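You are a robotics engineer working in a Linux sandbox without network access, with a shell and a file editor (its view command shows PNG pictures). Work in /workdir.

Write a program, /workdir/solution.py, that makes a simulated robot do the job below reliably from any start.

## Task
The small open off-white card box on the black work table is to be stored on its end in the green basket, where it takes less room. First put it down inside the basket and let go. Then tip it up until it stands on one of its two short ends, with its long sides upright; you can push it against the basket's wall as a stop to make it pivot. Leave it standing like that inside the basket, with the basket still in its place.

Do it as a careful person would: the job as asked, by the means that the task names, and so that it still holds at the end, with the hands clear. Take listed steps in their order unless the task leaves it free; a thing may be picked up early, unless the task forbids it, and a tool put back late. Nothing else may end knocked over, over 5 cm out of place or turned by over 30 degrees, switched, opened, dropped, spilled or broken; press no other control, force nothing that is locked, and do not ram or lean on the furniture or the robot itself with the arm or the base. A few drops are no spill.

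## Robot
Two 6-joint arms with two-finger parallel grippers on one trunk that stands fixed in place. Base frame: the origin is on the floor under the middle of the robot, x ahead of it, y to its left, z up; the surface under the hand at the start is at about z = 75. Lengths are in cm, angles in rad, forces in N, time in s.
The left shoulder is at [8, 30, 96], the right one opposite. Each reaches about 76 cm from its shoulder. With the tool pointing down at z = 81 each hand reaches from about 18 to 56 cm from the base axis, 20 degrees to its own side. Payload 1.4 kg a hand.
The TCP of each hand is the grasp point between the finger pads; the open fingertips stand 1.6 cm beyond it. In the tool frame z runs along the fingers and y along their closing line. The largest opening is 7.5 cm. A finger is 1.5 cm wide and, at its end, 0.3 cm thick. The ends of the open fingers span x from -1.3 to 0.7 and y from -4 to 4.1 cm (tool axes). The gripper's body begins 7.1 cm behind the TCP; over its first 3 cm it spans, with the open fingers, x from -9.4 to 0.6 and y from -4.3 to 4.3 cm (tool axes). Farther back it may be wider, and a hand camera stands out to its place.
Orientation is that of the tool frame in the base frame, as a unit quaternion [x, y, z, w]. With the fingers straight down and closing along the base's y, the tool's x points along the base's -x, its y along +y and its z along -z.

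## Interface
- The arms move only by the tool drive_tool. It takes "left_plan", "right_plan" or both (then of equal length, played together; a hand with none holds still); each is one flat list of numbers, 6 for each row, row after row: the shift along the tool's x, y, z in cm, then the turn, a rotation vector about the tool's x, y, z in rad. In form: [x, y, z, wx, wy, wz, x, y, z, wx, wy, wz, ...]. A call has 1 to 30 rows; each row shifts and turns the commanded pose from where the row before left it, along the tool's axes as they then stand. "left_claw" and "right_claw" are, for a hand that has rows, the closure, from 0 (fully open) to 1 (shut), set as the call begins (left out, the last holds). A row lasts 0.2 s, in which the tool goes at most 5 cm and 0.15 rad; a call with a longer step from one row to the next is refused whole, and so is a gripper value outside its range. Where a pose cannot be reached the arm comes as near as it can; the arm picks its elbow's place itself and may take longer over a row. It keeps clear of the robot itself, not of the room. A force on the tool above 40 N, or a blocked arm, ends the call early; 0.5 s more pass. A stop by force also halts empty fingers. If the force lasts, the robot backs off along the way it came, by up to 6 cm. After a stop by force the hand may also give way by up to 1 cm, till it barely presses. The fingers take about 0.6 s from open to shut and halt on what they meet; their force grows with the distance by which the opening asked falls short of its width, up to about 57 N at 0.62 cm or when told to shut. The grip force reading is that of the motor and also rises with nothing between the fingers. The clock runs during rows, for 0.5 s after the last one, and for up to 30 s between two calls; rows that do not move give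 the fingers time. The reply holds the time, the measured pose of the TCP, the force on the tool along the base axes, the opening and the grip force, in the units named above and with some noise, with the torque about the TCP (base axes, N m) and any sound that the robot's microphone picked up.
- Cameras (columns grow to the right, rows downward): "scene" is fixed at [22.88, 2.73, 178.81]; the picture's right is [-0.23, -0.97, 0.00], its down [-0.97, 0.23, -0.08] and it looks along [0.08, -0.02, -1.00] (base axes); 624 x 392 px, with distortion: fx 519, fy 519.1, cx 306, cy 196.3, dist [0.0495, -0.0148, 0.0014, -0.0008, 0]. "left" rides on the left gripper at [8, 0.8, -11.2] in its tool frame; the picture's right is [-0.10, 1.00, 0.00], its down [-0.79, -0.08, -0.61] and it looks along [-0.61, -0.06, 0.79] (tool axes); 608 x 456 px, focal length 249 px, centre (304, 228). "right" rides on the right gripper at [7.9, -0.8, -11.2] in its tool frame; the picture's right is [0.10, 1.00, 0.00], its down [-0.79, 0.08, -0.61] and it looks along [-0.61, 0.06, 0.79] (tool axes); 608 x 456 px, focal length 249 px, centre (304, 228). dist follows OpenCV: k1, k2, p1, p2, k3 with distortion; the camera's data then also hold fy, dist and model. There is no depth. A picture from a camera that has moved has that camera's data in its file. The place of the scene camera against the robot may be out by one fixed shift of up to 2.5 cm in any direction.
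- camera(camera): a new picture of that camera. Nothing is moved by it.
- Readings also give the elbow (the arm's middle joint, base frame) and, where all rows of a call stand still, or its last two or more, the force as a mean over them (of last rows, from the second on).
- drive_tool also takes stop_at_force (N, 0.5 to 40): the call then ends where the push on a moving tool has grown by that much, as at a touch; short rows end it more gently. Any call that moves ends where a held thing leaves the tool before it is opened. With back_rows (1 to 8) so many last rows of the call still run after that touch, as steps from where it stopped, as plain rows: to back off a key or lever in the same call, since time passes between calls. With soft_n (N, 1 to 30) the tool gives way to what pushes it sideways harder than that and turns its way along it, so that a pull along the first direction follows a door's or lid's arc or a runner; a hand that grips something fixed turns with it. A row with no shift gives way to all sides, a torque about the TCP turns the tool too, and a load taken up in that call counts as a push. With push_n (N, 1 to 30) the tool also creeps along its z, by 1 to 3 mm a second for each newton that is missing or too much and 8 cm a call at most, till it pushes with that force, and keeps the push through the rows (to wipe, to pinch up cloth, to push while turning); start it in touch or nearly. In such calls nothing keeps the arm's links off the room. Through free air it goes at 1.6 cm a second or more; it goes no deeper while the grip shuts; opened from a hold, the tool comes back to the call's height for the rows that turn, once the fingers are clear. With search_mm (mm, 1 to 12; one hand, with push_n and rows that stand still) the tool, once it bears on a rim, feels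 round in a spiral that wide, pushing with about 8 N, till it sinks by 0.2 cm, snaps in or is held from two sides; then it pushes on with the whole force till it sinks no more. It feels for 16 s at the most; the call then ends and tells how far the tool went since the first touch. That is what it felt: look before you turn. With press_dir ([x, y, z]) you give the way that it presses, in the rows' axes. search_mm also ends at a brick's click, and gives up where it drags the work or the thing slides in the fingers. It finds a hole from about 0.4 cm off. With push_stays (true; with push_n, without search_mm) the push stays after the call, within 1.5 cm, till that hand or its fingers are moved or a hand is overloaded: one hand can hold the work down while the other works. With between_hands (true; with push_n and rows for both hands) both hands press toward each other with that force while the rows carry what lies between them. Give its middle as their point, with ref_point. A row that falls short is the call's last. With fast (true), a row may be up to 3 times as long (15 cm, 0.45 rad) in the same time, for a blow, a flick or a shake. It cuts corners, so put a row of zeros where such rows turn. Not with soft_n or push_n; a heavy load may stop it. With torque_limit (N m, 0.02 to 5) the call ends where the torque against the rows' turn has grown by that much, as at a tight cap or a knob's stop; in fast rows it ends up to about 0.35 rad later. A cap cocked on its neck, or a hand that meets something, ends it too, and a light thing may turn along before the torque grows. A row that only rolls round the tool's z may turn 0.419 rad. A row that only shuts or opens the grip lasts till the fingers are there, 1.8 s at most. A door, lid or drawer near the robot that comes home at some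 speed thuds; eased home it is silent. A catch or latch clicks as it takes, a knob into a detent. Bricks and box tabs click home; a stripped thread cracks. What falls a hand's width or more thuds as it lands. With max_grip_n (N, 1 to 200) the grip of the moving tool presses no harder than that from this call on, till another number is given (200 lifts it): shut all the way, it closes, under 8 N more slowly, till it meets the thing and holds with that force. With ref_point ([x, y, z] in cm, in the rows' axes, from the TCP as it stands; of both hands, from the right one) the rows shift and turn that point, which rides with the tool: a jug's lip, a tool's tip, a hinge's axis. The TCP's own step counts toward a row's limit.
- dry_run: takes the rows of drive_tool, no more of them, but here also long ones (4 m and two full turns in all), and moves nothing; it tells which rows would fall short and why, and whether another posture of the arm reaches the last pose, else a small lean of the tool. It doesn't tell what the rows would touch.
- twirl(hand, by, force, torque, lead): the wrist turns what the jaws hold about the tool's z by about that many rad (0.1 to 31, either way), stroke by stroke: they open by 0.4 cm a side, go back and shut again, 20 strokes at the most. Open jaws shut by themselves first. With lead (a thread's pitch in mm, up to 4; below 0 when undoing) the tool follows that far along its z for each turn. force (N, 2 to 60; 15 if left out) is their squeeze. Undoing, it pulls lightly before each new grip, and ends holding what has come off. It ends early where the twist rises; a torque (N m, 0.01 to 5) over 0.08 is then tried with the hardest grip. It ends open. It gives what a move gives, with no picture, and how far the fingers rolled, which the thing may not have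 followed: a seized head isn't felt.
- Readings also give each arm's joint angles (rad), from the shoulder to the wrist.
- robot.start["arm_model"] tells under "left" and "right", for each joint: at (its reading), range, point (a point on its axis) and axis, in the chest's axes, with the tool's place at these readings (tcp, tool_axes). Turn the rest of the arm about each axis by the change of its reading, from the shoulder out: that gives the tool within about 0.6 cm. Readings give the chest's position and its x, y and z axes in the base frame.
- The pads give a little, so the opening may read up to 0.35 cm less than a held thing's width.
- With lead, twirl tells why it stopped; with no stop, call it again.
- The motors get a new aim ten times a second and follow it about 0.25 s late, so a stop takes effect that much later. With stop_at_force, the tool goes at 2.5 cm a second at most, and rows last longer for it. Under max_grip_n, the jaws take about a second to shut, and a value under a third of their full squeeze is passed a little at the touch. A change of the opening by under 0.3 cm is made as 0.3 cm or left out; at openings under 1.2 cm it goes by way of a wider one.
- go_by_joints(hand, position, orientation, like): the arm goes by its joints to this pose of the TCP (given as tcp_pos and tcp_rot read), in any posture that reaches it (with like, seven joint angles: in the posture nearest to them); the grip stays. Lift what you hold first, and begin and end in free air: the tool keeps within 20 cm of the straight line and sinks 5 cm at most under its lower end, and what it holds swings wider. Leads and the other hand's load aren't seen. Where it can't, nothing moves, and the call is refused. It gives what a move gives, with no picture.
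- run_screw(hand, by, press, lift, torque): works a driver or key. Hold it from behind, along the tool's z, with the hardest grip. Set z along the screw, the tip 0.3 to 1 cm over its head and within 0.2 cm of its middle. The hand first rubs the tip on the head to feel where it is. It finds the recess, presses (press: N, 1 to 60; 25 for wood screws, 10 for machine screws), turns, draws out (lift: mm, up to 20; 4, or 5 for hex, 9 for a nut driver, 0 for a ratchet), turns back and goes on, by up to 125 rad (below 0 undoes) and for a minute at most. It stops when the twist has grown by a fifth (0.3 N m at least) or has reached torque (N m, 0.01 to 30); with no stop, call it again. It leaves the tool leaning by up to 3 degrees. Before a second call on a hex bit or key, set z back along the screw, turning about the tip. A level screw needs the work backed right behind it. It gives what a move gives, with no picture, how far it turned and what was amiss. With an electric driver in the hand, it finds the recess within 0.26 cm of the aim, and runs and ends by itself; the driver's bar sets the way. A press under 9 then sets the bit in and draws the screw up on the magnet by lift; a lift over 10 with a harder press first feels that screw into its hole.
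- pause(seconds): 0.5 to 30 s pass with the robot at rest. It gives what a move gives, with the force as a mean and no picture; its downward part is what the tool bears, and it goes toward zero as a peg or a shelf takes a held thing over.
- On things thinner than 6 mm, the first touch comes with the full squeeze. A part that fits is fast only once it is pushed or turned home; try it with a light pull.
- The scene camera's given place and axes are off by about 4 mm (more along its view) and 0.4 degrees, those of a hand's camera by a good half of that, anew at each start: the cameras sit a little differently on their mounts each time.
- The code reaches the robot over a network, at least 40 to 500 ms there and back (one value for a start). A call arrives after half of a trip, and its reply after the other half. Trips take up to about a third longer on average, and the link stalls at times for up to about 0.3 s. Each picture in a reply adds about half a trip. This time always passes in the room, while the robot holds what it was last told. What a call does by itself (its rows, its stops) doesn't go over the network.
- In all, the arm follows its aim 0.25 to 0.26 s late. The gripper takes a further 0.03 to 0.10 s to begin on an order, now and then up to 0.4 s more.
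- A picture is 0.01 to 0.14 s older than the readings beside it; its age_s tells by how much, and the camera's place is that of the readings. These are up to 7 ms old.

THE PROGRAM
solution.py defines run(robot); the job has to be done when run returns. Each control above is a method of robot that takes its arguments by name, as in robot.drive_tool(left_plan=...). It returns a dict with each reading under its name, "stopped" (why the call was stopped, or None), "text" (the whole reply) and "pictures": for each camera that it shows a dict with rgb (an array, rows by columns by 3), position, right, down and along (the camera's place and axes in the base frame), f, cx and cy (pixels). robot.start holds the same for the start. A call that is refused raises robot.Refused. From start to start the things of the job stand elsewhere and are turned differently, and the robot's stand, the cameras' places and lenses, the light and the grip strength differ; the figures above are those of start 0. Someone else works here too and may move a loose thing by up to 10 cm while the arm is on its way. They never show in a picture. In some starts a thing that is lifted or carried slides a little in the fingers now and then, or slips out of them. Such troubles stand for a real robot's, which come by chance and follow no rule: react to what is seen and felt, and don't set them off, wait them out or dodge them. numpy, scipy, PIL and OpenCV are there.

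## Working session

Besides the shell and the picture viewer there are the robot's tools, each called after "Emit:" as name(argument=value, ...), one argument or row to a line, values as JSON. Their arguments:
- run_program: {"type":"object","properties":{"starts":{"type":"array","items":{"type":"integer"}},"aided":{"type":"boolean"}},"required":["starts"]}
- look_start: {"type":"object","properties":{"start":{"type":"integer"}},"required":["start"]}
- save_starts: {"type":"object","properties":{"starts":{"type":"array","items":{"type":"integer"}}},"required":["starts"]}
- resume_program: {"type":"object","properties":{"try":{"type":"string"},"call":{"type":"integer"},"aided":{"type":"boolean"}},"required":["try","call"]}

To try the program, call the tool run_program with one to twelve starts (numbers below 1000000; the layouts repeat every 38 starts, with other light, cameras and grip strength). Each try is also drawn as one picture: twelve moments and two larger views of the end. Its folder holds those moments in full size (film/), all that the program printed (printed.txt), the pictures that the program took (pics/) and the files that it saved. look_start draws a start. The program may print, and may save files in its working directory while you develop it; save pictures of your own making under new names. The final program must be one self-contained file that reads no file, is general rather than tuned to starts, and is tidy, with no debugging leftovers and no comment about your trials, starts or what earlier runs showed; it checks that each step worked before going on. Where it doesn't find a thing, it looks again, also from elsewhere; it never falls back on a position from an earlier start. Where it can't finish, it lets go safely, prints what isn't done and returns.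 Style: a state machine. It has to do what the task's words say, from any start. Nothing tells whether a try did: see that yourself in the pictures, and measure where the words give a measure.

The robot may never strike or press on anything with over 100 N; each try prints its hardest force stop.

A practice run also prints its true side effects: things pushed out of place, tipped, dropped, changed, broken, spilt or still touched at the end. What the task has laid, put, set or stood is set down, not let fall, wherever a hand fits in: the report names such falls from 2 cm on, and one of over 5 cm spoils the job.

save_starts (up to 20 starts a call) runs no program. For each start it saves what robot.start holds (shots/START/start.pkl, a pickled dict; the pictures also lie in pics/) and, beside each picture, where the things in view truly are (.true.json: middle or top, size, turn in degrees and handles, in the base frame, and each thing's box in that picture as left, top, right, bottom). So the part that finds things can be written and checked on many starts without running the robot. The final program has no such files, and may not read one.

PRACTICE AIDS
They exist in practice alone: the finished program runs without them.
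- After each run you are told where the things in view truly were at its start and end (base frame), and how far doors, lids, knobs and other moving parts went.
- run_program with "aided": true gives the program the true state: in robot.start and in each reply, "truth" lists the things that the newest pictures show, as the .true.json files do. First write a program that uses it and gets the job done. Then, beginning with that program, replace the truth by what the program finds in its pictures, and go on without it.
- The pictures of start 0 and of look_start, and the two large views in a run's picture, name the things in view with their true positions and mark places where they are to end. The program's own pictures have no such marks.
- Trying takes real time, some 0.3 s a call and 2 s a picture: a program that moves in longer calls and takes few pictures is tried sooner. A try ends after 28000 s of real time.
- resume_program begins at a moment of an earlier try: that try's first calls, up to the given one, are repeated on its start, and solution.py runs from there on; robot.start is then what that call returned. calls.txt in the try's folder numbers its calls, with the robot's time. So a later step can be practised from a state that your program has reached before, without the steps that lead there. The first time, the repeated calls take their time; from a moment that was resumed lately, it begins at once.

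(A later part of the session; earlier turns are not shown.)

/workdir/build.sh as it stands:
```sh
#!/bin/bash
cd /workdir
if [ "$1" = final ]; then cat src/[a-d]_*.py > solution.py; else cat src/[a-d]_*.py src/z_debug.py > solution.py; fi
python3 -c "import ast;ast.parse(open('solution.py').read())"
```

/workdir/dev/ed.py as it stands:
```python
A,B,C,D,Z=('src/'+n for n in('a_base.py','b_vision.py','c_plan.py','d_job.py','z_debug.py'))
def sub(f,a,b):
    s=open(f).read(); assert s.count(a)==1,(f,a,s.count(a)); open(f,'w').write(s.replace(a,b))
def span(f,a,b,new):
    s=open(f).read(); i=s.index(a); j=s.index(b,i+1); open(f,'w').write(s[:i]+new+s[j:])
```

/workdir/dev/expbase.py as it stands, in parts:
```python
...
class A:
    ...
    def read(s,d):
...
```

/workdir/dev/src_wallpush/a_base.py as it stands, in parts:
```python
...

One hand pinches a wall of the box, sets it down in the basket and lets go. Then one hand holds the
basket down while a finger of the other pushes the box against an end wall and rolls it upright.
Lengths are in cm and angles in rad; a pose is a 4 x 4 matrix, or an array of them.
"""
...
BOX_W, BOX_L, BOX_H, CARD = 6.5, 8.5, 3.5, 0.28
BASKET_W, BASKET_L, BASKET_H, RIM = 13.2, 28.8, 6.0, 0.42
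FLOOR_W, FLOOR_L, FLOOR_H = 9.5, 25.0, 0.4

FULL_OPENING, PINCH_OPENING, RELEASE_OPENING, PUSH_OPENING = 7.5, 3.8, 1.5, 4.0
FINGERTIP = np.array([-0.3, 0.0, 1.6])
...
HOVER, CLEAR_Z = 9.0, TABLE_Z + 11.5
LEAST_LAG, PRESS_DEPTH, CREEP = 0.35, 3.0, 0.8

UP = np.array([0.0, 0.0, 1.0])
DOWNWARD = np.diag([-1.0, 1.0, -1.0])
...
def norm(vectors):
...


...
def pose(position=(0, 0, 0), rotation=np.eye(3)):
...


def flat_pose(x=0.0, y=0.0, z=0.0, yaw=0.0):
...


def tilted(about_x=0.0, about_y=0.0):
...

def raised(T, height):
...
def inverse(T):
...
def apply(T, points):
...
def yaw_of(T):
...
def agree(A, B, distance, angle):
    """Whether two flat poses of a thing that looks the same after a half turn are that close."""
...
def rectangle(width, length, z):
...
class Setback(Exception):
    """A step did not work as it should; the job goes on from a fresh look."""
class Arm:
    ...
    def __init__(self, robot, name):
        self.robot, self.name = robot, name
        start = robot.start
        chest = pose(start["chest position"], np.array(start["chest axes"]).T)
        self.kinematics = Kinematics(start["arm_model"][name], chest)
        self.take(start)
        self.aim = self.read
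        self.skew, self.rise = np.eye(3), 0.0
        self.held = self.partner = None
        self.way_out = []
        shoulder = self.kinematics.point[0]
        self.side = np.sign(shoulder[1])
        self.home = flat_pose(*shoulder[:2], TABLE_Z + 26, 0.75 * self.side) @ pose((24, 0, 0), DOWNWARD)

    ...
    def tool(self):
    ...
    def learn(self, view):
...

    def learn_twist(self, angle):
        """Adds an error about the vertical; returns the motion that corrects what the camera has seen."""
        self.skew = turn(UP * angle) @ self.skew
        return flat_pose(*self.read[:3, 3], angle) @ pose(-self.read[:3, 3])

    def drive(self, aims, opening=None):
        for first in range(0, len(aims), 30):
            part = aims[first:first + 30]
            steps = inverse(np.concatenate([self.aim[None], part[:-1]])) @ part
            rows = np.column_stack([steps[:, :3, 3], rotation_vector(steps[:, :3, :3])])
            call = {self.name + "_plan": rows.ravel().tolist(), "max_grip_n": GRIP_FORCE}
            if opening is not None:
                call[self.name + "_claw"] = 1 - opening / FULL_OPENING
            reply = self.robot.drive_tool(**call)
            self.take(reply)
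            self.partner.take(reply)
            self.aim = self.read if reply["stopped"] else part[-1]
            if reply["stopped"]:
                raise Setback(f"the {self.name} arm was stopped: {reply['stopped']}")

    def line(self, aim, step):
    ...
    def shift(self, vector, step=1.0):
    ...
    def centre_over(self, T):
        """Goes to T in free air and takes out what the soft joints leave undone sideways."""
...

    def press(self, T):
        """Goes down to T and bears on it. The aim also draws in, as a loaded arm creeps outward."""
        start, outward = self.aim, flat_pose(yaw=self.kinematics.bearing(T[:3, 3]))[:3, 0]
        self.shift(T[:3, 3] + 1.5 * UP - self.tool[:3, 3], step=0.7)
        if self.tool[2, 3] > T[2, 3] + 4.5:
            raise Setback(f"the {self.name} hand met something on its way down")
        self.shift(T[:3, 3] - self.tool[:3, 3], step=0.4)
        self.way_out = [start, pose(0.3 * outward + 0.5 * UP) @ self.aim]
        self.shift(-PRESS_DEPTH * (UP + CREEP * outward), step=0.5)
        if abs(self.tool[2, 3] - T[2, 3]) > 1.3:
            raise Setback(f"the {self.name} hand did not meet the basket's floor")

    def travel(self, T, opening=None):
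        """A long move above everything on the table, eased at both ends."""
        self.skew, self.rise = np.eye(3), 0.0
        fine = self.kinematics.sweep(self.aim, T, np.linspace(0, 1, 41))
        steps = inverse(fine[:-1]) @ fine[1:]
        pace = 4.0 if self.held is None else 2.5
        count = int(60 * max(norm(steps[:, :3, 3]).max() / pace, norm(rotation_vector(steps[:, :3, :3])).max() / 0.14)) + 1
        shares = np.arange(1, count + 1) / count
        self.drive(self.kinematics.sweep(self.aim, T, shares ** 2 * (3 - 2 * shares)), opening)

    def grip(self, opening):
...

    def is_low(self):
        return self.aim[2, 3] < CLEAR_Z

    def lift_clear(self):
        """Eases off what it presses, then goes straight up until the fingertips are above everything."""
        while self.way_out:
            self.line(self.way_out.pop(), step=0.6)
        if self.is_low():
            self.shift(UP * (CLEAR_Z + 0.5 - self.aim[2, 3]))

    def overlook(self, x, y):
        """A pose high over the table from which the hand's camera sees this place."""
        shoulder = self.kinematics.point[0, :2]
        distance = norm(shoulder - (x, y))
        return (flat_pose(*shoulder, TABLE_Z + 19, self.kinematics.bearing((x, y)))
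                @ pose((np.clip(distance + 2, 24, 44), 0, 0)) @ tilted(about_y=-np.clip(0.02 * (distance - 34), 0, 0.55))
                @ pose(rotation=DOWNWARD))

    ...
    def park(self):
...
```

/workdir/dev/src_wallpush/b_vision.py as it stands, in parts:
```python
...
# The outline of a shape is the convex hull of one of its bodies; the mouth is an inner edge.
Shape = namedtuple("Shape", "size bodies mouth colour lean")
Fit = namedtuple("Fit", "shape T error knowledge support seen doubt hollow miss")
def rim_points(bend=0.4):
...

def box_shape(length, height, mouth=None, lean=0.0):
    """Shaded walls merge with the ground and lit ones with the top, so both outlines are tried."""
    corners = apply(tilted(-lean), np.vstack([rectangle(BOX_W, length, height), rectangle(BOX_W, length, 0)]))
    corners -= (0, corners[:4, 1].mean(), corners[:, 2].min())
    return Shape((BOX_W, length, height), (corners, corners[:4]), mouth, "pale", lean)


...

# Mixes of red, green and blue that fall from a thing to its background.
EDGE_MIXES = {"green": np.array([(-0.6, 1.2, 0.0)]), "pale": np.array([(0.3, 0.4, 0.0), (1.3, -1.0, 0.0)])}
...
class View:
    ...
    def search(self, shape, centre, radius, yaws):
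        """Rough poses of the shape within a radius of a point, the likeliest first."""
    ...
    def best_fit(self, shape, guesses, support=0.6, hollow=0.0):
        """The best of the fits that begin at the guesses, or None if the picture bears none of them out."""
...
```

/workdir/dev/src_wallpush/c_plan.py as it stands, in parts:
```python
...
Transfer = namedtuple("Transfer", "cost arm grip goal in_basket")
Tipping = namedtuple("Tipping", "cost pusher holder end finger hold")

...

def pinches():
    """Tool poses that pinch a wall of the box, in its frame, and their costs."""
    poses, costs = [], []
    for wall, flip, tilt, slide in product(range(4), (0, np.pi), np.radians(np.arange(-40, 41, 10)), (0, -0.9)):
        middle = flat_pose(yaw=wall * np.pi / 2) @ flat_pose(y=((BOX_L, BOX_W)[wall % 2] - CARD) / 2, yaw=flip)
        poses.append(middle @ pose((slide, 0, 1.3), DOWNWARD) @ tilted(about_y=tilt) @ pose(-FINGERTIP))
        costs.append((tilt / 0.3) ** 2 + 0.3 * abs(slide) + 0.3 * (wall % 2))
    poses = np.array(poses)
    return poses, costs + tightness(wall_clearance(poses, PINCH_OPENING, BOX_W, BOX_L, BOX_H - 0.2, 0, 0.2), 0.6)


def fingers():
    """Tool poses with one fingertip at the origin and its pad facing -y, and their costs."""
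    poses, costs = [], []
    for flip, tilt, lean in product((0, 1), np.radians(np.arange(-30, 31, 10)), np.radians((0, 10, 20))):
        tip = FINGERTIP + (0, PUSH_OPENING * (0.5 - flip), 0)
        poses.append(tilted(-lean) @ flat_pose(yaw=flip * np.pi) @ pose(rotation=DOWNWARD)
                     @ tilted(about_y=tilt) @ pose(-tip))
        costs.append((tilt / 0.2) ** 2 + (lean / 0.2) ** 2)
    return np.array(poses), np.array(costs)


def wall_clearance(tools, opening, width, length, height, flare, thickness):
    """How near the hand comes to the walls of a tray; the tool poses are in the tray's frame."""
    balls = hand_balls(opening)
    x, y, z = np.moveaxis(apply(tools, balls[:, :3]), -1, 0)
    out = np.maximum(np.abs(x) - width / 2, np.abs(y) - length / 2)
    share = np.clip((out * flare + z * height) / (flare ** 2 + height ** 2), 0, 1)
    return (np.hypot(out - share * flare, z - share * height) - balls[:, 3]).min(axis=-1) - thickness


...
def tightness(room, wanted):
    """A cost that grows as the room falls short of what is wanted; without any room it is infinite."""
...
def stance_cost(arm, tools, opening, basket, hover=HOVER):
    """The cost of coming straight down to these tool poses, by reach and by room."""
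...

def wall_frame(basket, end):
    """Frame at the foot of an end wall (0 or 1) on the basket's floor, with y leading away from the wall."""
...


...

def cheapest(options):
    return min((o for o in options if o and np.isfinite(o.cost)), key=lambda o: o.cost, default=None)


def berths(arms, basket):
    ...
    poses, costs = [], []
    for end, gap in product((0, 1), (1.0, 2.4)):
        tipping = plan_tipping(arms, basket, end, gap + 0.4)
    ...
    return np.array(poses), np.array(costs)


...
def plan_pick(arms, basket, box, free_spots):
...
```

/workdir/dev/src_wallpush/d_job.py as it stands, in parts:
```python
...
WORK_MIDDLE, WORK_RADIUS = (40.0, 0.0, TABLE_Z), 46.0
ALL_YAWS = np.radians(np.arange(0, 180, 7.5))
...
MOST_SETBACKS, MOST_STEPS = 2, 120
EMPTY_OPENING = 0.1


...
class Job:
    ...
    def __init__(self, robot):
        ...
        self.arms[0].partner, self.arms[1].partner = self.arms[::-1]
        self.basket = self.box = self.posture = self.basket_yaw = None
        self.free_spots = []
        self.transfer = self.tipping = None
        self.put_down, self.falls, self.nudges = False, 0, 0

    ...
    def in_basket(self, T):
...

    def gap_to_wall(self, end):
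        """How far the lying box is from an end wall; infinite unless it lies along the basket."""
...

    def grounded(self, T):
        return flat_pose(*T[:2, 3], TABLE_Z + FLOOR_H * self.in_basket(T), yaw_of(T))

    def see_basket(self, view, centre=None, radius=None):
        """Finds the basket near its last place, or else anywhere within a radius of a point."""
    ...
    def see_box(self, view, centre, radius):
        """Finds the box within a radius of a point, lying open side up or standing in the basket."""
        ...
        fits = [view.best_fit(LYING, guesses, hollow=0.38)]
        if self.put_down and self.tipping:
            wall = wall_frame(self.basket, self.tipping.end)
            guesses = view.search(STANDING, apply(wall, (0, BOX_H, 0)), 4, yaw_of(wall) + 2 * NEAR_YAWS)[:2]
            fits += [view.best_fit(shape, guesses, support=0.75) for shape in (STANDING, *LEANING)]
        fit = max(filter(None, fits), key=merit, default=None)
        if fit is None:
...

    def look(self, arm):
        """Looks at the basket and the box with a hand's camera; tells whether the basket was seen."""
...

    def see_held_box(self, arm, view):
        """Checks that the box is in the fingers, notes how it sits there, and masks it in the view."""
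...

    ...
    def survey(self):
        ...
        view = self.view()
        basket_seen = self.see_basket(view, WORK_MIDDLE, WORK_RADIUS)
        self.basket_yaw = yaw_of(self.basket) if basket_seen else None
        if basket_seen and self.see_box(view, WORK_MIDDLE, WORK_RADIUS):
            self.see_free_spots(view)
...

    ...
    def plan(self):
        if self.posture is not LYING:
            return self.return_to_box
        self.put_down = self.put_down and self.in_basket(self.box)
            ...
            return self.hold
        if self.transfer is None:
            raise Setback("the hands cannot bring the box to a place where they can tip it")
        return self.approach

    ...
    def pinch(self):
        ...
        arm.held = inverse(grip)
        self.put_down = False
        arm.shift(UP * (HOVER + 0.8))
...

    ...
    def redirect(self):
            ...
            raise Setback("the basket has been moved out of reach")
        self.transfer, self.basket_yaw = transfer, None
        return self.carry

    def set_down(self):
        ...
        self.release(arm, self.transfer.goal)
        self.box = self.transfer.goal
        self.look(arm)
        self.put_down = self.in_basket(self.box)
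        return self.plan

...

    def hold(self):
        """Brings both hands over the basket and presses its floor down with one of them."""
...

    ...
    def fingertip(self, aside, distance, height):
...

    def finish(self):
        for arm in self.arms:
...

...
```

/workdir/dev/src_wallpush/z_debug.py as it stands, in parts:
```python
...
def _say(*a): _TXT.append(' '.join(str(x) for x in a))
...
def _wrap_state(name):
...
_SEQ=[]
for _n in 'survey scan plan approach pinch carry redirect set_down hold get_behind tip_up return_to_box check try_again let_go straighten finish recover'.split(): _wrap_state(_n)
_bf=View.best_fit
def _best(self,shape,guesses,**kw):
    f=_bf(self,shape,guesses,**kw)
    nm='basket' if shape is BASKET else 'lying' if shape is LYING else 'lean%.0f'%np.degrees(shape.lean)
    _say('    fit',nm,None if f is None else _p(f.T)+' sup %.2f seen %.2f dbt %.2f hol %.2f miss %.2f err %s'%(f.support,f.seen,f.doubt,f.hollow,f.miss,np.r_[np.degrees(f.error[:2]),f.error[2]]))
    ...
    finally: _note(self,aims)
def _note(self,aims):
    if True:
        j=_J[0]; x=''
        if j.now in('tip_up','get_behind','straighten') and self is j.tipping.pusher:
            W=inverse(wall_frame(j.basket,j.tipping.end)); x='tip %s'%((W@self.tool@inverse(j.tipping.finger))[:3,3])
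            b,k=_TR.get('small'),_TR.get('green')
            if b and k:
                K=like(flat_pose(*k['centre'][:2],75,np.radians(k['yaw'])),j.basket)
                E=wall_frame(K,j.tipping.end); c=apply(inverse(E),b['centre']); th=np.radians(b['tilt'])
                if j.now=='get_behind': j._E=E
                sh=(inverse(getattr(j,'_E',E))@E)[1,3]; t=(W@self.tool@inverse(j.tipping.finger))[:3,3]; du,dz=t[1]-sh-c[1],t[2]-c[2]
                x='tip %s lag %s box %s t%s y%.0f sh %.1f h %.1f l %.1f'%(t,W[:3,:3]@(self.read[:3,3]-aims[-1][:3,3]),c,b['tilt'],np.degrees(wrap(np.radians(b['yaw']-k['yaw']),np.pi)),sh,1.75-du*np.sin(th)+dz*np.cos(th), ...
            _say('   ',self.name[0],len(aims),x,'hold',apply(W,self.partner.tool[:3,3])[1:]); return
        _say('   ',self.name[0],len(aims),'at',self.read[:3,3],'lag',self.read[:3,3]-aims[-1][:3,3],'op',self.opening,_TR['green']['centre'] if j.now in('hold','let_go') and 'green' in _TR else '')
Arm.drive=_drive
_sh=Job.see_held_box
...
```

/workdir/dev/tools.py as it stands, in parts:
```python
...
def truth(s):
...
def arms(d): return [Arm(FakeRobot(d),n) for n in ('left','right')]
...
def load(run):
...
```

```bash
cd /workdir; cat > dev/p1.py <<'E'
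exec(open('dev/ed.py').read())
span(A,'One hand pinches','Lengths are in cm','''One hand pinches a wall of the box, sets it down in the basket and lets go. Then a fingertip bears on
the rim of one of its short ends and rolls it over that end's lower edge until it stands.
''')
sub(A,'FULL_OPENING, PINCH_OPENING, RELEASE_OPENING, PUSH_OPENING = 7.5, 3.8, 1.5, 4.0','FULL_OPENING, PINCH_OPENING, NARROW_OPENING = 7.5, 3.8, 1.5')
sub(A,'LEAST_LAG, PRESS_DEPTH, CREEP = 0.35, 3.0, 0.8','LEAST_LAG = 0.35')
sub(A,'        self.way_out = []\n','')
span(A,'    def learn_twist','    def drive','')
span(A,'    def press(','    def travel','')
span(A,'    def is_low','    def overlook','''    def lift_clear(self):
        """Goes straight up until the fingertips are above everything."""
        if self.aim[2, 3] < CLEAR_Z:
            self.shift(UP * (CLEAR_Z + 0.5 - self.aim[2, 3]))

''')
sub(A,'''            self.aim = self.read if reply["stopped"] else part[-1]
            if reply["stopped"]:
                raise Setback(f"the {self.name} arm was stopped: {reply['stopped']}")
''','''            self.aim = part[-1]
            if reply["stopped"] or norm(self.read[:3, 3] - self.aim[:3, 3]) > MOST_LAG:
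                self.aim = self.read
                raise Setback(f"the {self.name} arm was stopped: {reply['stopped'] or 'it fell short'}")
''')
sub(A,'LEAST_LAG = 0.35','LEAST_LAG, MOST_LAG = 0.35, 5.0')

span(B,'def box_shape','# Mixes of red','''def box_shape(length, height, mouth=None):
    """Shaded walls merge with the ground and lit ones with the top, so both outlines are tried."""
    top = rectangle(BOX_W, length, height)
    return Shape((BOX_W, length, height), (np.vstack([top, rectangle(BOX_W, length, 0)]), top), mouth, "pale")


BASKET = Shape((BASKET_W, BASKET_L, BASKET_H), (rim_points(),), None, "green")
LYING = box_shape(BOX_L, BOX_H, mouth=rectangle(BOX_W - 2 * CARD, BOX_L - 2 * CARD, BOX_H))
STANDING = box_shape(BOX_H, BOX_L)

''')
sub(B,'"size bodies mouth colour lean"','"size bodies mouth colour"')

span(C,'Tipping = namedtuple','def pinches','''Tipping = namedtuple("Tipping", "cost arm end finger")

# Places (y, z) of the fingertip in the frame of the end on which the box is to stand.
OVER_RIM, ON_RIM = (CARD / 2, BOX_H + 7), (CARD / 2, BOX_H)
ROLLED, RETREATED, RISEN = (-BOX_H, CARD), (-BOX_H - 3.2, 2.0), (-BOX_H - 3.7, BOX_L + 3.5)


''')
span(C,'def fingers','def wall_clearance','''def fingers():
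    """Tool poses with the lower fingertip at the origin and the hand's flat side to +y, and their costs."""
    poses, costs = [], []
    for lean, twist in product(np.radians((-20, -10, 10, 20)), np.radians((-20, -10, 0, 10, 20))):
        tip = FINGERTIP + (0, np.sign(lean) * (NARROW_OPENING / 2 + 0.1), 0)
        poses.append(tilted(0.07, lean) @ flat_pose(yaw=twist - np.pi / 2) @ pose(rotation=DOWNWARD) @ pose(-tip))
        costs.append((lean / 0.3) ** 2 + (twist / 0.25) ** 2)
    return np.array(poses), np.array(costs)


''')
span(C,'def wall_frame','def cheapest','''def end_frame(box, end):
    """Frame at the lower edge of a short end (0 or 1) of the lying box, with y leading into the box."""
    return box @ flat_pose(yaw=end * np.pi) @ flat_pose(y=-BOX_L / 2)


def plan_tipping(arms, basket, box):
    """The best way to tip the box where it lies in the basket, or None."""
    poses, costs = fingers()
    path = pose([(0, y, z) for y, z in (OVER_RIM, ON_RIM, ROLLED, RETREATED, RISEN)])
    options = []
    for arm, end in product(arms, (0, 1)):
        frame = end_frame(box, end)
        foot = apply(inverse(basket) @ frame @ flat_pose(y=-BOX_H / 2), rectangle(BOX_W, BOX_H, 0))
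        floor_room = np.min((FLOOR_W / 2, FLOOR_L / 2) - np.abs(foot[:, :2]))
        stance = stance_cost(arm, (frame @ path)[:, None] @ poses, NARROW_OPENING, basket, hover=0).max(axis=0)
        total = costs + stance + tightness(floor_room, 0.6)
        options.append(Tipping(total.min(), arm, end, poses[np.argmin(total)]))
    return cheapest(options)


''')
span(C,'    for end, gap in product((0, 1), (1.0, 2.4)):','    return np.array(poses), np.array(costs)\n\n\ndef plan_transfer','''    for along in (-6, -4, -2, 0, 2, 4, 6):
        tipping = plan_tipping(arms, basket, basket @ flat_pose(0, along, FLOOR_H))
        for flip in (0, np.pi):
            poses.append(basket @ flat_pose(0, along, FLOOR_H, flip))
            costs.append(tipping.cost + 0.1 * abs(along) if tipping else np.inf)
''')
s=open(C).read().replace('RELEASE_OPENING','NARROW_OPENING'); open(C,'w').write(s)

s=open(D).read().replace('RELEASE_OPENING','NARROW_OPENING'); open(D,'w').write(s)
sub(D,'self.basket = self.box = self.posture = self.basket_yaw = None','self.basket = self.box = self.posture = None')
sub(D,'self.put_down, self.falls, self.nudges = False, 0, 0','self.put_down = False')
span(D,'    def gap_to_wall','    def grounded','')
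span(D,'        if self.put_down and self.tipping:','        fit = max(filter','''        if self.put_down and self.tipping:
            guesses = [self.grounded(T) for T in view.search(STANDING, centre, radius, ALL_YAWS)[:3]]
            fits.append(view.best_fit(STANDING, list(filter(self.in_basket, guesses)), support=0.75))
''')
span(D,'    def look(self, arm)','    def see_held_box','''    def look(self, arm, with_basket=True):
        """Looks at the box with a hand's camera, and at the basket too if that is wanted and near."""
        view = self.view(arm)
        if with_basket and norm(self.basket[:2, 3] - arm.read[:2, 3]) < BASKET_L:
            self.see_basket(view)
        if not self.see_box(view, self.box[:3, 3], 12):
            raise Setback("the box is not where it was")
        arm.learn(view)

''')
sub(D,'''        basket_seen = self.see_basket(view, WORK_MIDDLE, WORK_RADIUS)
        self.basket_yaw = yaw_of(self.basket) if basket_seen else None
        if basket_seen and self.see_box''','''        if self.see_basket(view, WORK_MIDDLE, WORK_RADIUS) and self.see_box''')
span(D,'        if self.posture is not LYING:\n            return self.return_to_box','        if self.transfer is None:\n            raise','''        if self.posture is STANDING:
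            return self.finish
        self.put_down = self.put_down and self.in_basket(self.box)
        tipping = plan_tipping(self.arms, self.basket, self.box) if self.put_down else None
        self.transfer = plan_pick(self.arms, self.basket, self.box, self.free_spots)
        if tipping and (self.transfer is None or tipping.cost < self.transfer.cost + 5):
            self.tipping = tipping
            return self.aim_at_rim
''')
sub(D,'self.transfer, self.basket_yaw = transfer, None','self.transfer = transfer')
sub(D,'''        self.box = self.transfer.goal
        self.look(arm)
        self.put_down = self.in_basket(self.box)
''','''        self.box, self.put_down = self.transfer.goal, self.transfer.in_basket
        self.look(arm)
''')
span(D,'    def hold(self)','    def finish','''    def fingertip(self, y, z):
        """The tool's pose for a place of the tipping fingertip."""
        return end_frame(self.box, self.tipping.end) @ pose((0, y, z)) @ self.tipping.finger

    def aim_at_rim(self):
        """Brings one fingertip just above the middle of the rim of the chosen end."""
        arm, expected = self.tipping.arm, self.box
        arm.partner.park()
        arm.lift_clear()
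        arm.travel(self.fingertip(*OVER_RIM), NARROW_OPENING)
        for height in (3.2, 2.0):
            self.look(arm, with_basket=False)
            if self.posture is not LYING or not agree(self.box, expected, 3.5, 0.25):
                raise Setback("the box has been moved")
            arm.centre_over(raised(self.fingertip(*ON_RIM), height))
        return self.tip_up

    def tip_up(self):
        """Bears on the rim and follows it: forward while it carries the fingertip, down while it yields."""
        arm, frame = self.tipping.arm, end_frame(self.box, self.tipping.end)

        def place():
            return (inverse(frame) @ arm.tool @ inverse(self.tipping.finger))[1:3, 3]

        def step(y, z):
            arm.shift(frame[:3, :3] @ (0, y, z), step=0.35)
            return arm.read[2, 3] - arm.aim[2, 3]

        y, z = place()
        lag = step(ON_RIM[0] - y, BOX_H + 0.7 - z)
        bearing_lag = np.clip(lag, 0, 1.1) + PRELOAD
        step(ON_RIM[0] - place()[0], 0)
        rolling = False
        for _ in range(20):
            y, z = place()
            if y < ROLLED[0] + 0.2 or not rolling and z < BOX_H - 1.2:
                break
            rolling |= lag > bearing_lag
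            lag = step(-0.5, 0) if lag > bearing_lag else step(-0.2 * rolling, -0.6)
        step(0, lag + 1.2)
        y, z = place()
        if rolling:
            step(RETREATED[0] - ROLLED[0], 0.3)
        step(RISEN[0] - RETREATED[0], RISEN[1] - z)
        self.box = frame @ flat_pose(y=y + BOX_H / 2)
        return self.check

    def check(self):
        self.look(self.tipping.arm, with_basket=False)
        if self.posture is not STANDING:
            raise Setback("the box has not come to stand")
        return self.finish

''')
sub(D,'EMPTY_OPENING = 0.1','EMPTY_OPENING = 0.1\nPRELOAD = 0.8')

span(Z,"for _n in 'survey","_bf=View","for _n in 'survey scan plan approach pinch carry redirect set_down aim_at_rim tip_up check finish recover'.split(): _wrap_state(_n)\n")
sub(Z,"'lean%.0f'%np.degrees(shape.lean)","'standing'")
span(Z,'def _note','Arm.drive=_drive','''def _note(self,aims):
    j=_J[0]; b,k=_TR.get('small'),_TR.get('green')
    if j.now=='tip_up':
        W=inverse(end_frame(j.box,j.tipping.end)); t=(W@self.tool@inverse(j.tipping.finger))[:3,3]
        x='tip %s lag %s F%.0f'%(t,W[:3,:3]@(self.read[:3,3]-aims[-1][:3,3]),j.robot.last[self.name+'_wrist_force'][2])
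        if b and k:
            c=apply(W,b['centre']); th=np.radians(b['tilt']); K=apply(W,k['centre']); e=c[1]-3.97*np.cos(th)-1.75*np.sin(th)
            if getattr(j,'_W',None) is None or not np.allclose(j._W,W): j._W,j._K,j._e=W,K,e-0.28
            x+=' t%s edge-tip %.2f x%.1f y%.0f bk %s y%.0f'%(b['tilt'],e-j._e-t[1],c[0],b['yaw'],(K-j._K)[:2],k['yaw'])
        _say('   ',self.name[0],len(aims),x); return
    _say('   ',self.name[0],len(aims),'at',self.read[:3,3],'lag',self.read[:3,3]-aims[-1][:3,3],'op',self.opening)
''')
E
python3 dev/p1.py; ./build.sh; cat > dev/t_p.py <<'E'
from tools import *
def tilt(T): return np.degrees(np.arccos(np.clip(-T[2,2],-1,1)))
for s in eval(sys.argv[1]):
    d=pickle.load(open(f'shots/{s}/start.pkl','rb')); B,S=truth(s); A=arms(d); t=time.time()
    spots=[(x,y) for x in range(28,45,4) for y in range(-12,25,4) if max(abs(apply(inverse(S),(x,y,75))[:2])-(6.6,14.4))>7]
    tr=plan_pick(A,S,B,spots); out=f'{s} '
    if tr and not tr.in_basket:
        out+=f'RELAY {tr.arm.name[0]} {tr.cost:.1f} t{tilt(tr.grip):.0f} '; tr=plan_pick(A,S,tr.goal,spots)
    if not tr: print(out,'NONE',B[:2,3],S[:2,3]); continue
    y=apply(inverse(S),tr.goal[:3,3])[1]
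    tp=plan_tipping(A,S,tr.goal)
    print(out,tr.arm.name[0],'%.1f t%.0f'%(tr.cost,tilt(tr.grip)),'long' if abs(tr.grip[0,3])>2.9 and abs(tr.grip[1,3])<2.5 else 'short','%.0f'%y,'|',tp.arm.name[0],'%.1f t%.0f'%(tp.cost,tilt(tp.finger)),'%.1fs'%(time.time()-t))
E
python3 dev/t_p.py "range(38)"
```

```text
0  r 0.7 t0 short -4 | r 0.3 t11 0.2s
1  l 7.0 t20 short 2 | l 3.4 t11 0.2s
2  l 3.4 t20 short -4 | r 1.0 t11 0.2s
3 RELAY l 4.7 t0  r 0.7 t0 short 4 | r 0.3 t11 1.6s
4  r 1.1 t10 short -4 | r 0.3 t11 0.1s
5  l 1.5 t10 short -6 | r 0.3 t11 0.1s
6  l 0.9 t0 short -4 | r 0.5 t11 0.1s
7  l 2.5 t20 short 6 | r 0.5 t11 0.1s
8  l 3.7 t10 short -6 | r 2.6 t11 0.1s
9  l 2.5 t20 short -6 | r 0.3 t11 0.1s
10  l 5.5 t30 short -4 | l 2.0 t20 0.1s
11  l 0.7 t0 short -4 | r 0.3 t11 0.1s
12  l 2.0 t0 short 6 | r 1.4 t20 0.1s
13  r 1.1 t10 short 4 | r 0.3 t11 0.1s
14  l 2.0 t0 short 6 | r 1.4 t20 0.1s
15  l 1.4 t10 short 4 | r 0.3 t11 0.1s
16  l 2.6 t20 short 4 | r 0.3 t11 0.1s
17  r 1.1 t10 short -4 | r 0.3 t11 0.1s
18  l 0.7 t0 short 4 | r 0.3 t11 0.1s
19  l 0.8 t0 short 4 | r 0.3 t11 0.1s
20  l 2.7 t20 short -6 | r 0.4 t11 0.1s
21  r 1.4 t10 short 4 | r 0.3 t11 0.1s
22  l 4.9 t30 short -6 | r 0.8 t11 0.1s
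23  r 2.3 t20 short -4 | r 0.3 t11 0.1s
24  r 2.1 t20 short -4 | r 0.3 t11 0.1s
25  r 3.8 t30 short 4 | r 0.3 t11 0.1s
26  l 1.2 t10 short 4 | r 0.4 t11 0.1s
27  r 2.3 t20 short -4 | r 0.3 t11 0.1s
28  l 0.7 t0 short 4 | r 0.3 t11 0.1s
29  l 3.6 t10 short 6 | r 1.8 t20 0.1s
30  r 0.7 t0 short -4 | r 0.3 t11 0.1s
31  l 1.1 t10 short -4 | r 0.3 t11 0.1s
32  l 1.3 t0 short -4 | r 0.9 t11 0.1s
33  l 0.7 t0 short 4 | r 0.3 t11 0.1s
34  l 1.1 t0 short -6 | r 0.3 t11 0.1s
35  l 1.0 t0 short 4 | r 0.3 t11 0.1s
36  l 1.4 t10 short -6 | r 0.3 t11 0.1s
37  r 2.0 t10 short 4 | r 0.3 t11 0.1s
```

Emit:
run_program(
  starts=[1,3,10,12,25,32],
  aided=true,
)

```text
start 1: the program ran to its end; ended at 130 s after 60 calls; force stops 0; side effects: none; picture: runs/019_start1/film.png
truly, at the start (base frame, cm): small white box middle [48.8, 9.9, 76.7], turned -123.0 degrees; green basket top [42.6, -10.7, 75.4], turned -80.0 degrees; green basket middle [42.6, -10.7, 78.0], turned -80.0 degrees; bench scale tare button middle [63.4, -18.5, 76.9], slid to -0.0 (shut 0.0, open 0.2); lid middle [69.0, 7.0, 80.9], turned -180.0 degrees; cord lock button middle [60.9, -32.1, 75.4], slid to -0.0 (shut 0.0, open 0.4); finished cord lock middle [61.4, -32.6, 75.4], turned -134.0 degrees; lidded box middle [69.0, 7.0, 78.0], turned -180.0 degrees
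truly, at the end (base frame, cm): small white box middle [40.2, -12.1, 79.6], turned -76.0 degrees; green basket top [41.4, -10.7, 75.4], turned -80.0 degrees; green basket middle [41.4, -10.7, 78.0], turned -80.0 degrees
truly, parts that move: bench scale tare button slides from 0 (shut) to 2 (open) mm: -0 at the start, -0 to -0 on the way, -0 at the end; cord lock button slides from 0 (shut) to 4 (open) mm: -0 at the start, -0 to -0 on the way, -0 at the end
set_down: the box is not where it was
Done: the box stands on its end in the basket.
surv plan appr pinc carr set_ ! reco surv plan aim_ tip_ chec fini

start 3: the program ran to its end; ended at 132 s after 77 calls; force stops 0; side effects: none; picture: runs/019_start3/film.png
truly, at the start (base frame, cm): small white box middle [46.0, 16.3, 76.7], turned 10.0 degrees; green basket top [47.3, -21.6, 75.4], turned 18.0 degrees; green basket middle [47.3, -21.6, 78.0], turned 18.0 degrees; cord lock button middle [60.9, -22.1, 75.4], slid to -0.0 (shut 0.0, open 0.4); finished cord lock middle [61.4, -22.6, 75.4], turned -134.0 degrees; bench scale tare button middle [63.4, -8.5, 76.9], slid to -0.0 (shut 0.0, open 0.2); finished cord lock middle [62.8, -25.8, 75.4], turned -51.0 degrees; finished cord lock middle [64.6, -23.4, 75.4], turned 119.0 degrees
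truly, at the end (base frame, cm): small white box middle [48.0, -23.8, 79.6], turned -164.0 degrees; green basket top [47.4, -21.5, 75.4], turned 18.0 degrees; green basket middle [47.4, -21.5, 78.0], turned 18.0 degrees
truly, parts that move: cord lock button slides from 0 (shut) to 4 (open) mm: -0 at the start, -0 to -0 on the way, -0 at the end; bench scale tare button slides from 0 (shut) to 2 (open) mm: -0 at the start, -0 to -0 on the way, -0 at the end
Done: the box stands on its end in the basket.
surv plan appr pinc plan appr pinc carr set_ plan appr pinc carr set_ plan aim_ tip_ chec fini

start 10: the program ran to its end; ended at 97 s after 52 calls; force stops 0; side effects: none; picture: runs/019_start10/film.png
truly, at the start (base frame, cm): small white box middle [49.8, 18.5, 76.7], turned -115.0 degrees; green basket top [44.3, -9.8, 75.4], turned -21.0 degrees; green basket middle [44.3, -9.8, 78.0], turned -21.0 degrees; bench scale tare button middle [63.4, -13.5, 76.9], slid to -0.0 (shut 0.0, open 0.2); cord lock button middle [60.9, -27.1, 75.4], slid to -0.0 (shut 0.0, open 0.4); finished cord lock middle [61.4, -27.6, 75.4], turned -134.0 degrees; cord lock button middle [62.3, -31.2, 75.4], slid to -0.0 (shut 0.0, open 0.4); finished cord lock middle [62.8, -30.8, 75.4], turned -51.0 degrees; finished cord lock middle [64.6, -28.4, 75.4], turned 119.0 degrees
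truly, at the end (base frame, cm): small white box middle [44.2, -7.8, 79.6], turned 156.0 degrees; green basket top [44.3, -10.1, 75.4], turned -21.0 degrees; green basket middle [44.3, -10.1, 78.0], turned -21.0 degrees
truly, parts that move: bench scale tare button slides from 0 (shut) to 2 (open) mm: -0 at the start, -0 to -0 on the way, -0 at the end; cord lock button slides from 0 (shut) to 4 (open) mm: -0 at the start, -0 to -0 on the way, -0 at the end
Done: the box stands on its end in the basket.
surv plan appr pinc carr set_ plan aim_ tip_ chec fini

start 12: the program ran to its end; ended at 102 s after 54 calls; force stops 0; side effects: none; picture: runs/019_start12/film.png
truly, at the start (base frame, cm): small white box middle [46.3, 22.6, 76.7], turned -176.0 degrees; green basket top [36.8, 1.6, 75.4], turned 85.0 degrees; green basket middle [36.8, 1.6, 78.0], turned 85.0 degrees; lid middle [64.0, 17.0, 80.9], turned -180.0 degrees; bench scale tare button middle [58.4, -8.5, 76.9], slid to -0.0 (shut 0.0, open 0.2); lidded box middle [64.0, 17.0, 78.0], turned -180.0 degrees; cord lock button middle [55.9, -22.1, 75.4], slid to -0.0 (shut 0.0, open 0.4); finished cord lock middle [56.4, -22.6, 75.4], turned -134.0 degrees; finished cord lock middle [57.8, -25.8, 75.4], turned -51.0 degrees; finished cord lock middle [59.6, -23.4, 75.4], turned 119.0 degrees
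truly, at the end (base frame, cm): small white box middle [36.8, 2.1, 79.6], turned 80.0 degrees; green basket top [36.2, 2.1, 75.4], turned 85.0 degrees; green basket middle [36.2, 2.1, 78.0], turned 85.0 degrees; scorched reject shell middle [56.5, -62.0, 75.4], turned 125.0 degrees; shell stock bag middle [61.9, -45.2, 76.6]
truly, parts that move: bench scale tare button slides from 0 (shut) to 2 (open) mm: -0 at the start, -0 to -0 on the way, -0 at the end; cord lock button slides from 0 (shut) to 4 (open) mm: -0 at the start, -0 to -0 on the way, -0 at the end
Done: the box stands on its end in the basket.
surv plan appr pinc carr set_ plan aim_ tip_ chec fini

start 25: the program ran to its end; ended at 102 s after 61 calls; force stops 0; side effects: none; picture: runs/019_start25/film.png
truly, at the start (base frame, cm): small white box middle [43.9, 13.1, 76.7], turned -173.0 degrees; green basket top [42.6, -23.4, 75.4], turned 158.0 degrees; green basket middle [42.6, -23.4, 78.0], turned 158.0 degrees; bench scale tare button middle [63.4, -18.5, 76.9], slid to -0.0 (shut 0.0, open 0.2); finished cord lock middle [61.4, -32.6, 75.4], turned -134.0 degrees; finished cord lock middle [62.8, -35.8, 75.4], turned -51.0 degrees; finished cord lock middle [64.6, -33.4, 75.4], turned 119.0 degrees; finished cord lock middle [65.8, -36.9, 75.4], turned 81.0 degrees
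truly, at the end (base frame, cm): small white box middle [44.9, -22.4, 79.6], turned 152.0 degrees; green basket top [43.7, -23.9, 75.4], turned 159.0 degrees; green basket middle [43.7, -23.9, 78.0], turned 159.0 degrees
truly, parts that move: bench scale tare button slides from 0 (shut) to 2 (open) mm: -0 at the start, -0 to -0 on the way, -0 at the end; work lamp switch slides from 0 (shut) to 2 (open) mm: -0 at the start, -0 to -0 on the way, -0 at the end; cord lock button slides from 0 (shut) to 4 (open) mm: -0 at the start, -0 to -0 on the way, -0 at the end
Done: the box stands on its end in the basket.
surv plan appr pinc plan appr plan appr pinc carr set_ plan aim_ tip_ chec fini

start 32: the program ran to its end; ended at 142 s after 62 calls; force stops 0; side effects: none; picture: runs/019_start32/film.png
truly, at the start (base frame, cm): small white box middle [29.1, 37.8, 76.7], turned 111.0 degrees; green basket top [39.1, 10.4, 75.4], turned 76.0 degrees; green basket middle [39.1, 10.4, 78.0], turned 76.0 degrees; lid middle [40.3, 50.2, 80.9], turned -135.0 degrees; work lamp middle [57.9, 59.5, 97.8], turned 45.0 degrees; bench scale middle [56.6, 38.2, 75.9], turned -45.0 degrees; bench scale tare button middle [54.4, 28.2, 76.9], slid to -0.0 (shut 0.0, open 0.2); work lamp switch middle [56.1, 67.9, 77.2], slid to -0.0 (shut 0.0, open 0.2); parts scoop middle [64.3, 27.3, 77.1], turned -135.0 degrees
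truly, at the end (base frame, cm): small white box middle [37.3, 10.9, 79.6], turned 76.0 degrees; green basket top [39.5, 10.3, 75.4], turned 76.0 degrees; green basket middle [39.5, 10.3, 78.0], turned 76.0 degrees; lid middle [40.3, 50.2, 80.9], turned -135.0 degrees; work lamp middle [57.9, 59.5, 97.8], turned 45.0 degrees; bench scale middle [56.6, 38.2, 75.9], turned -45.0 degrees; bench scale tare button middle [54.4, 28.2, 76.9], slid to -0.0 (shut 0.0, open 0.2)
truly, parts that move: bench scale tare button slides from 0 (shut) to 2 (open) mm: -0 at the start, -0 to -0 on the way, -0 at the end; work lamp switch slides from 0 (shut) to 2 (open) mm: -0 at the start, -0 to -0 on the way, -0 at the end; cord lock button slides from 0 (shut) to 4 (open) mm: -0 at the start, -0 to -0 on the way, -0 at the end
aim_at_rim: the box has been moved
Done: the box stands on its end in the basket.
surv plan appr pinc carr set_ plan aim_ ! reco surv plan aim_ tip_ chec fini
```

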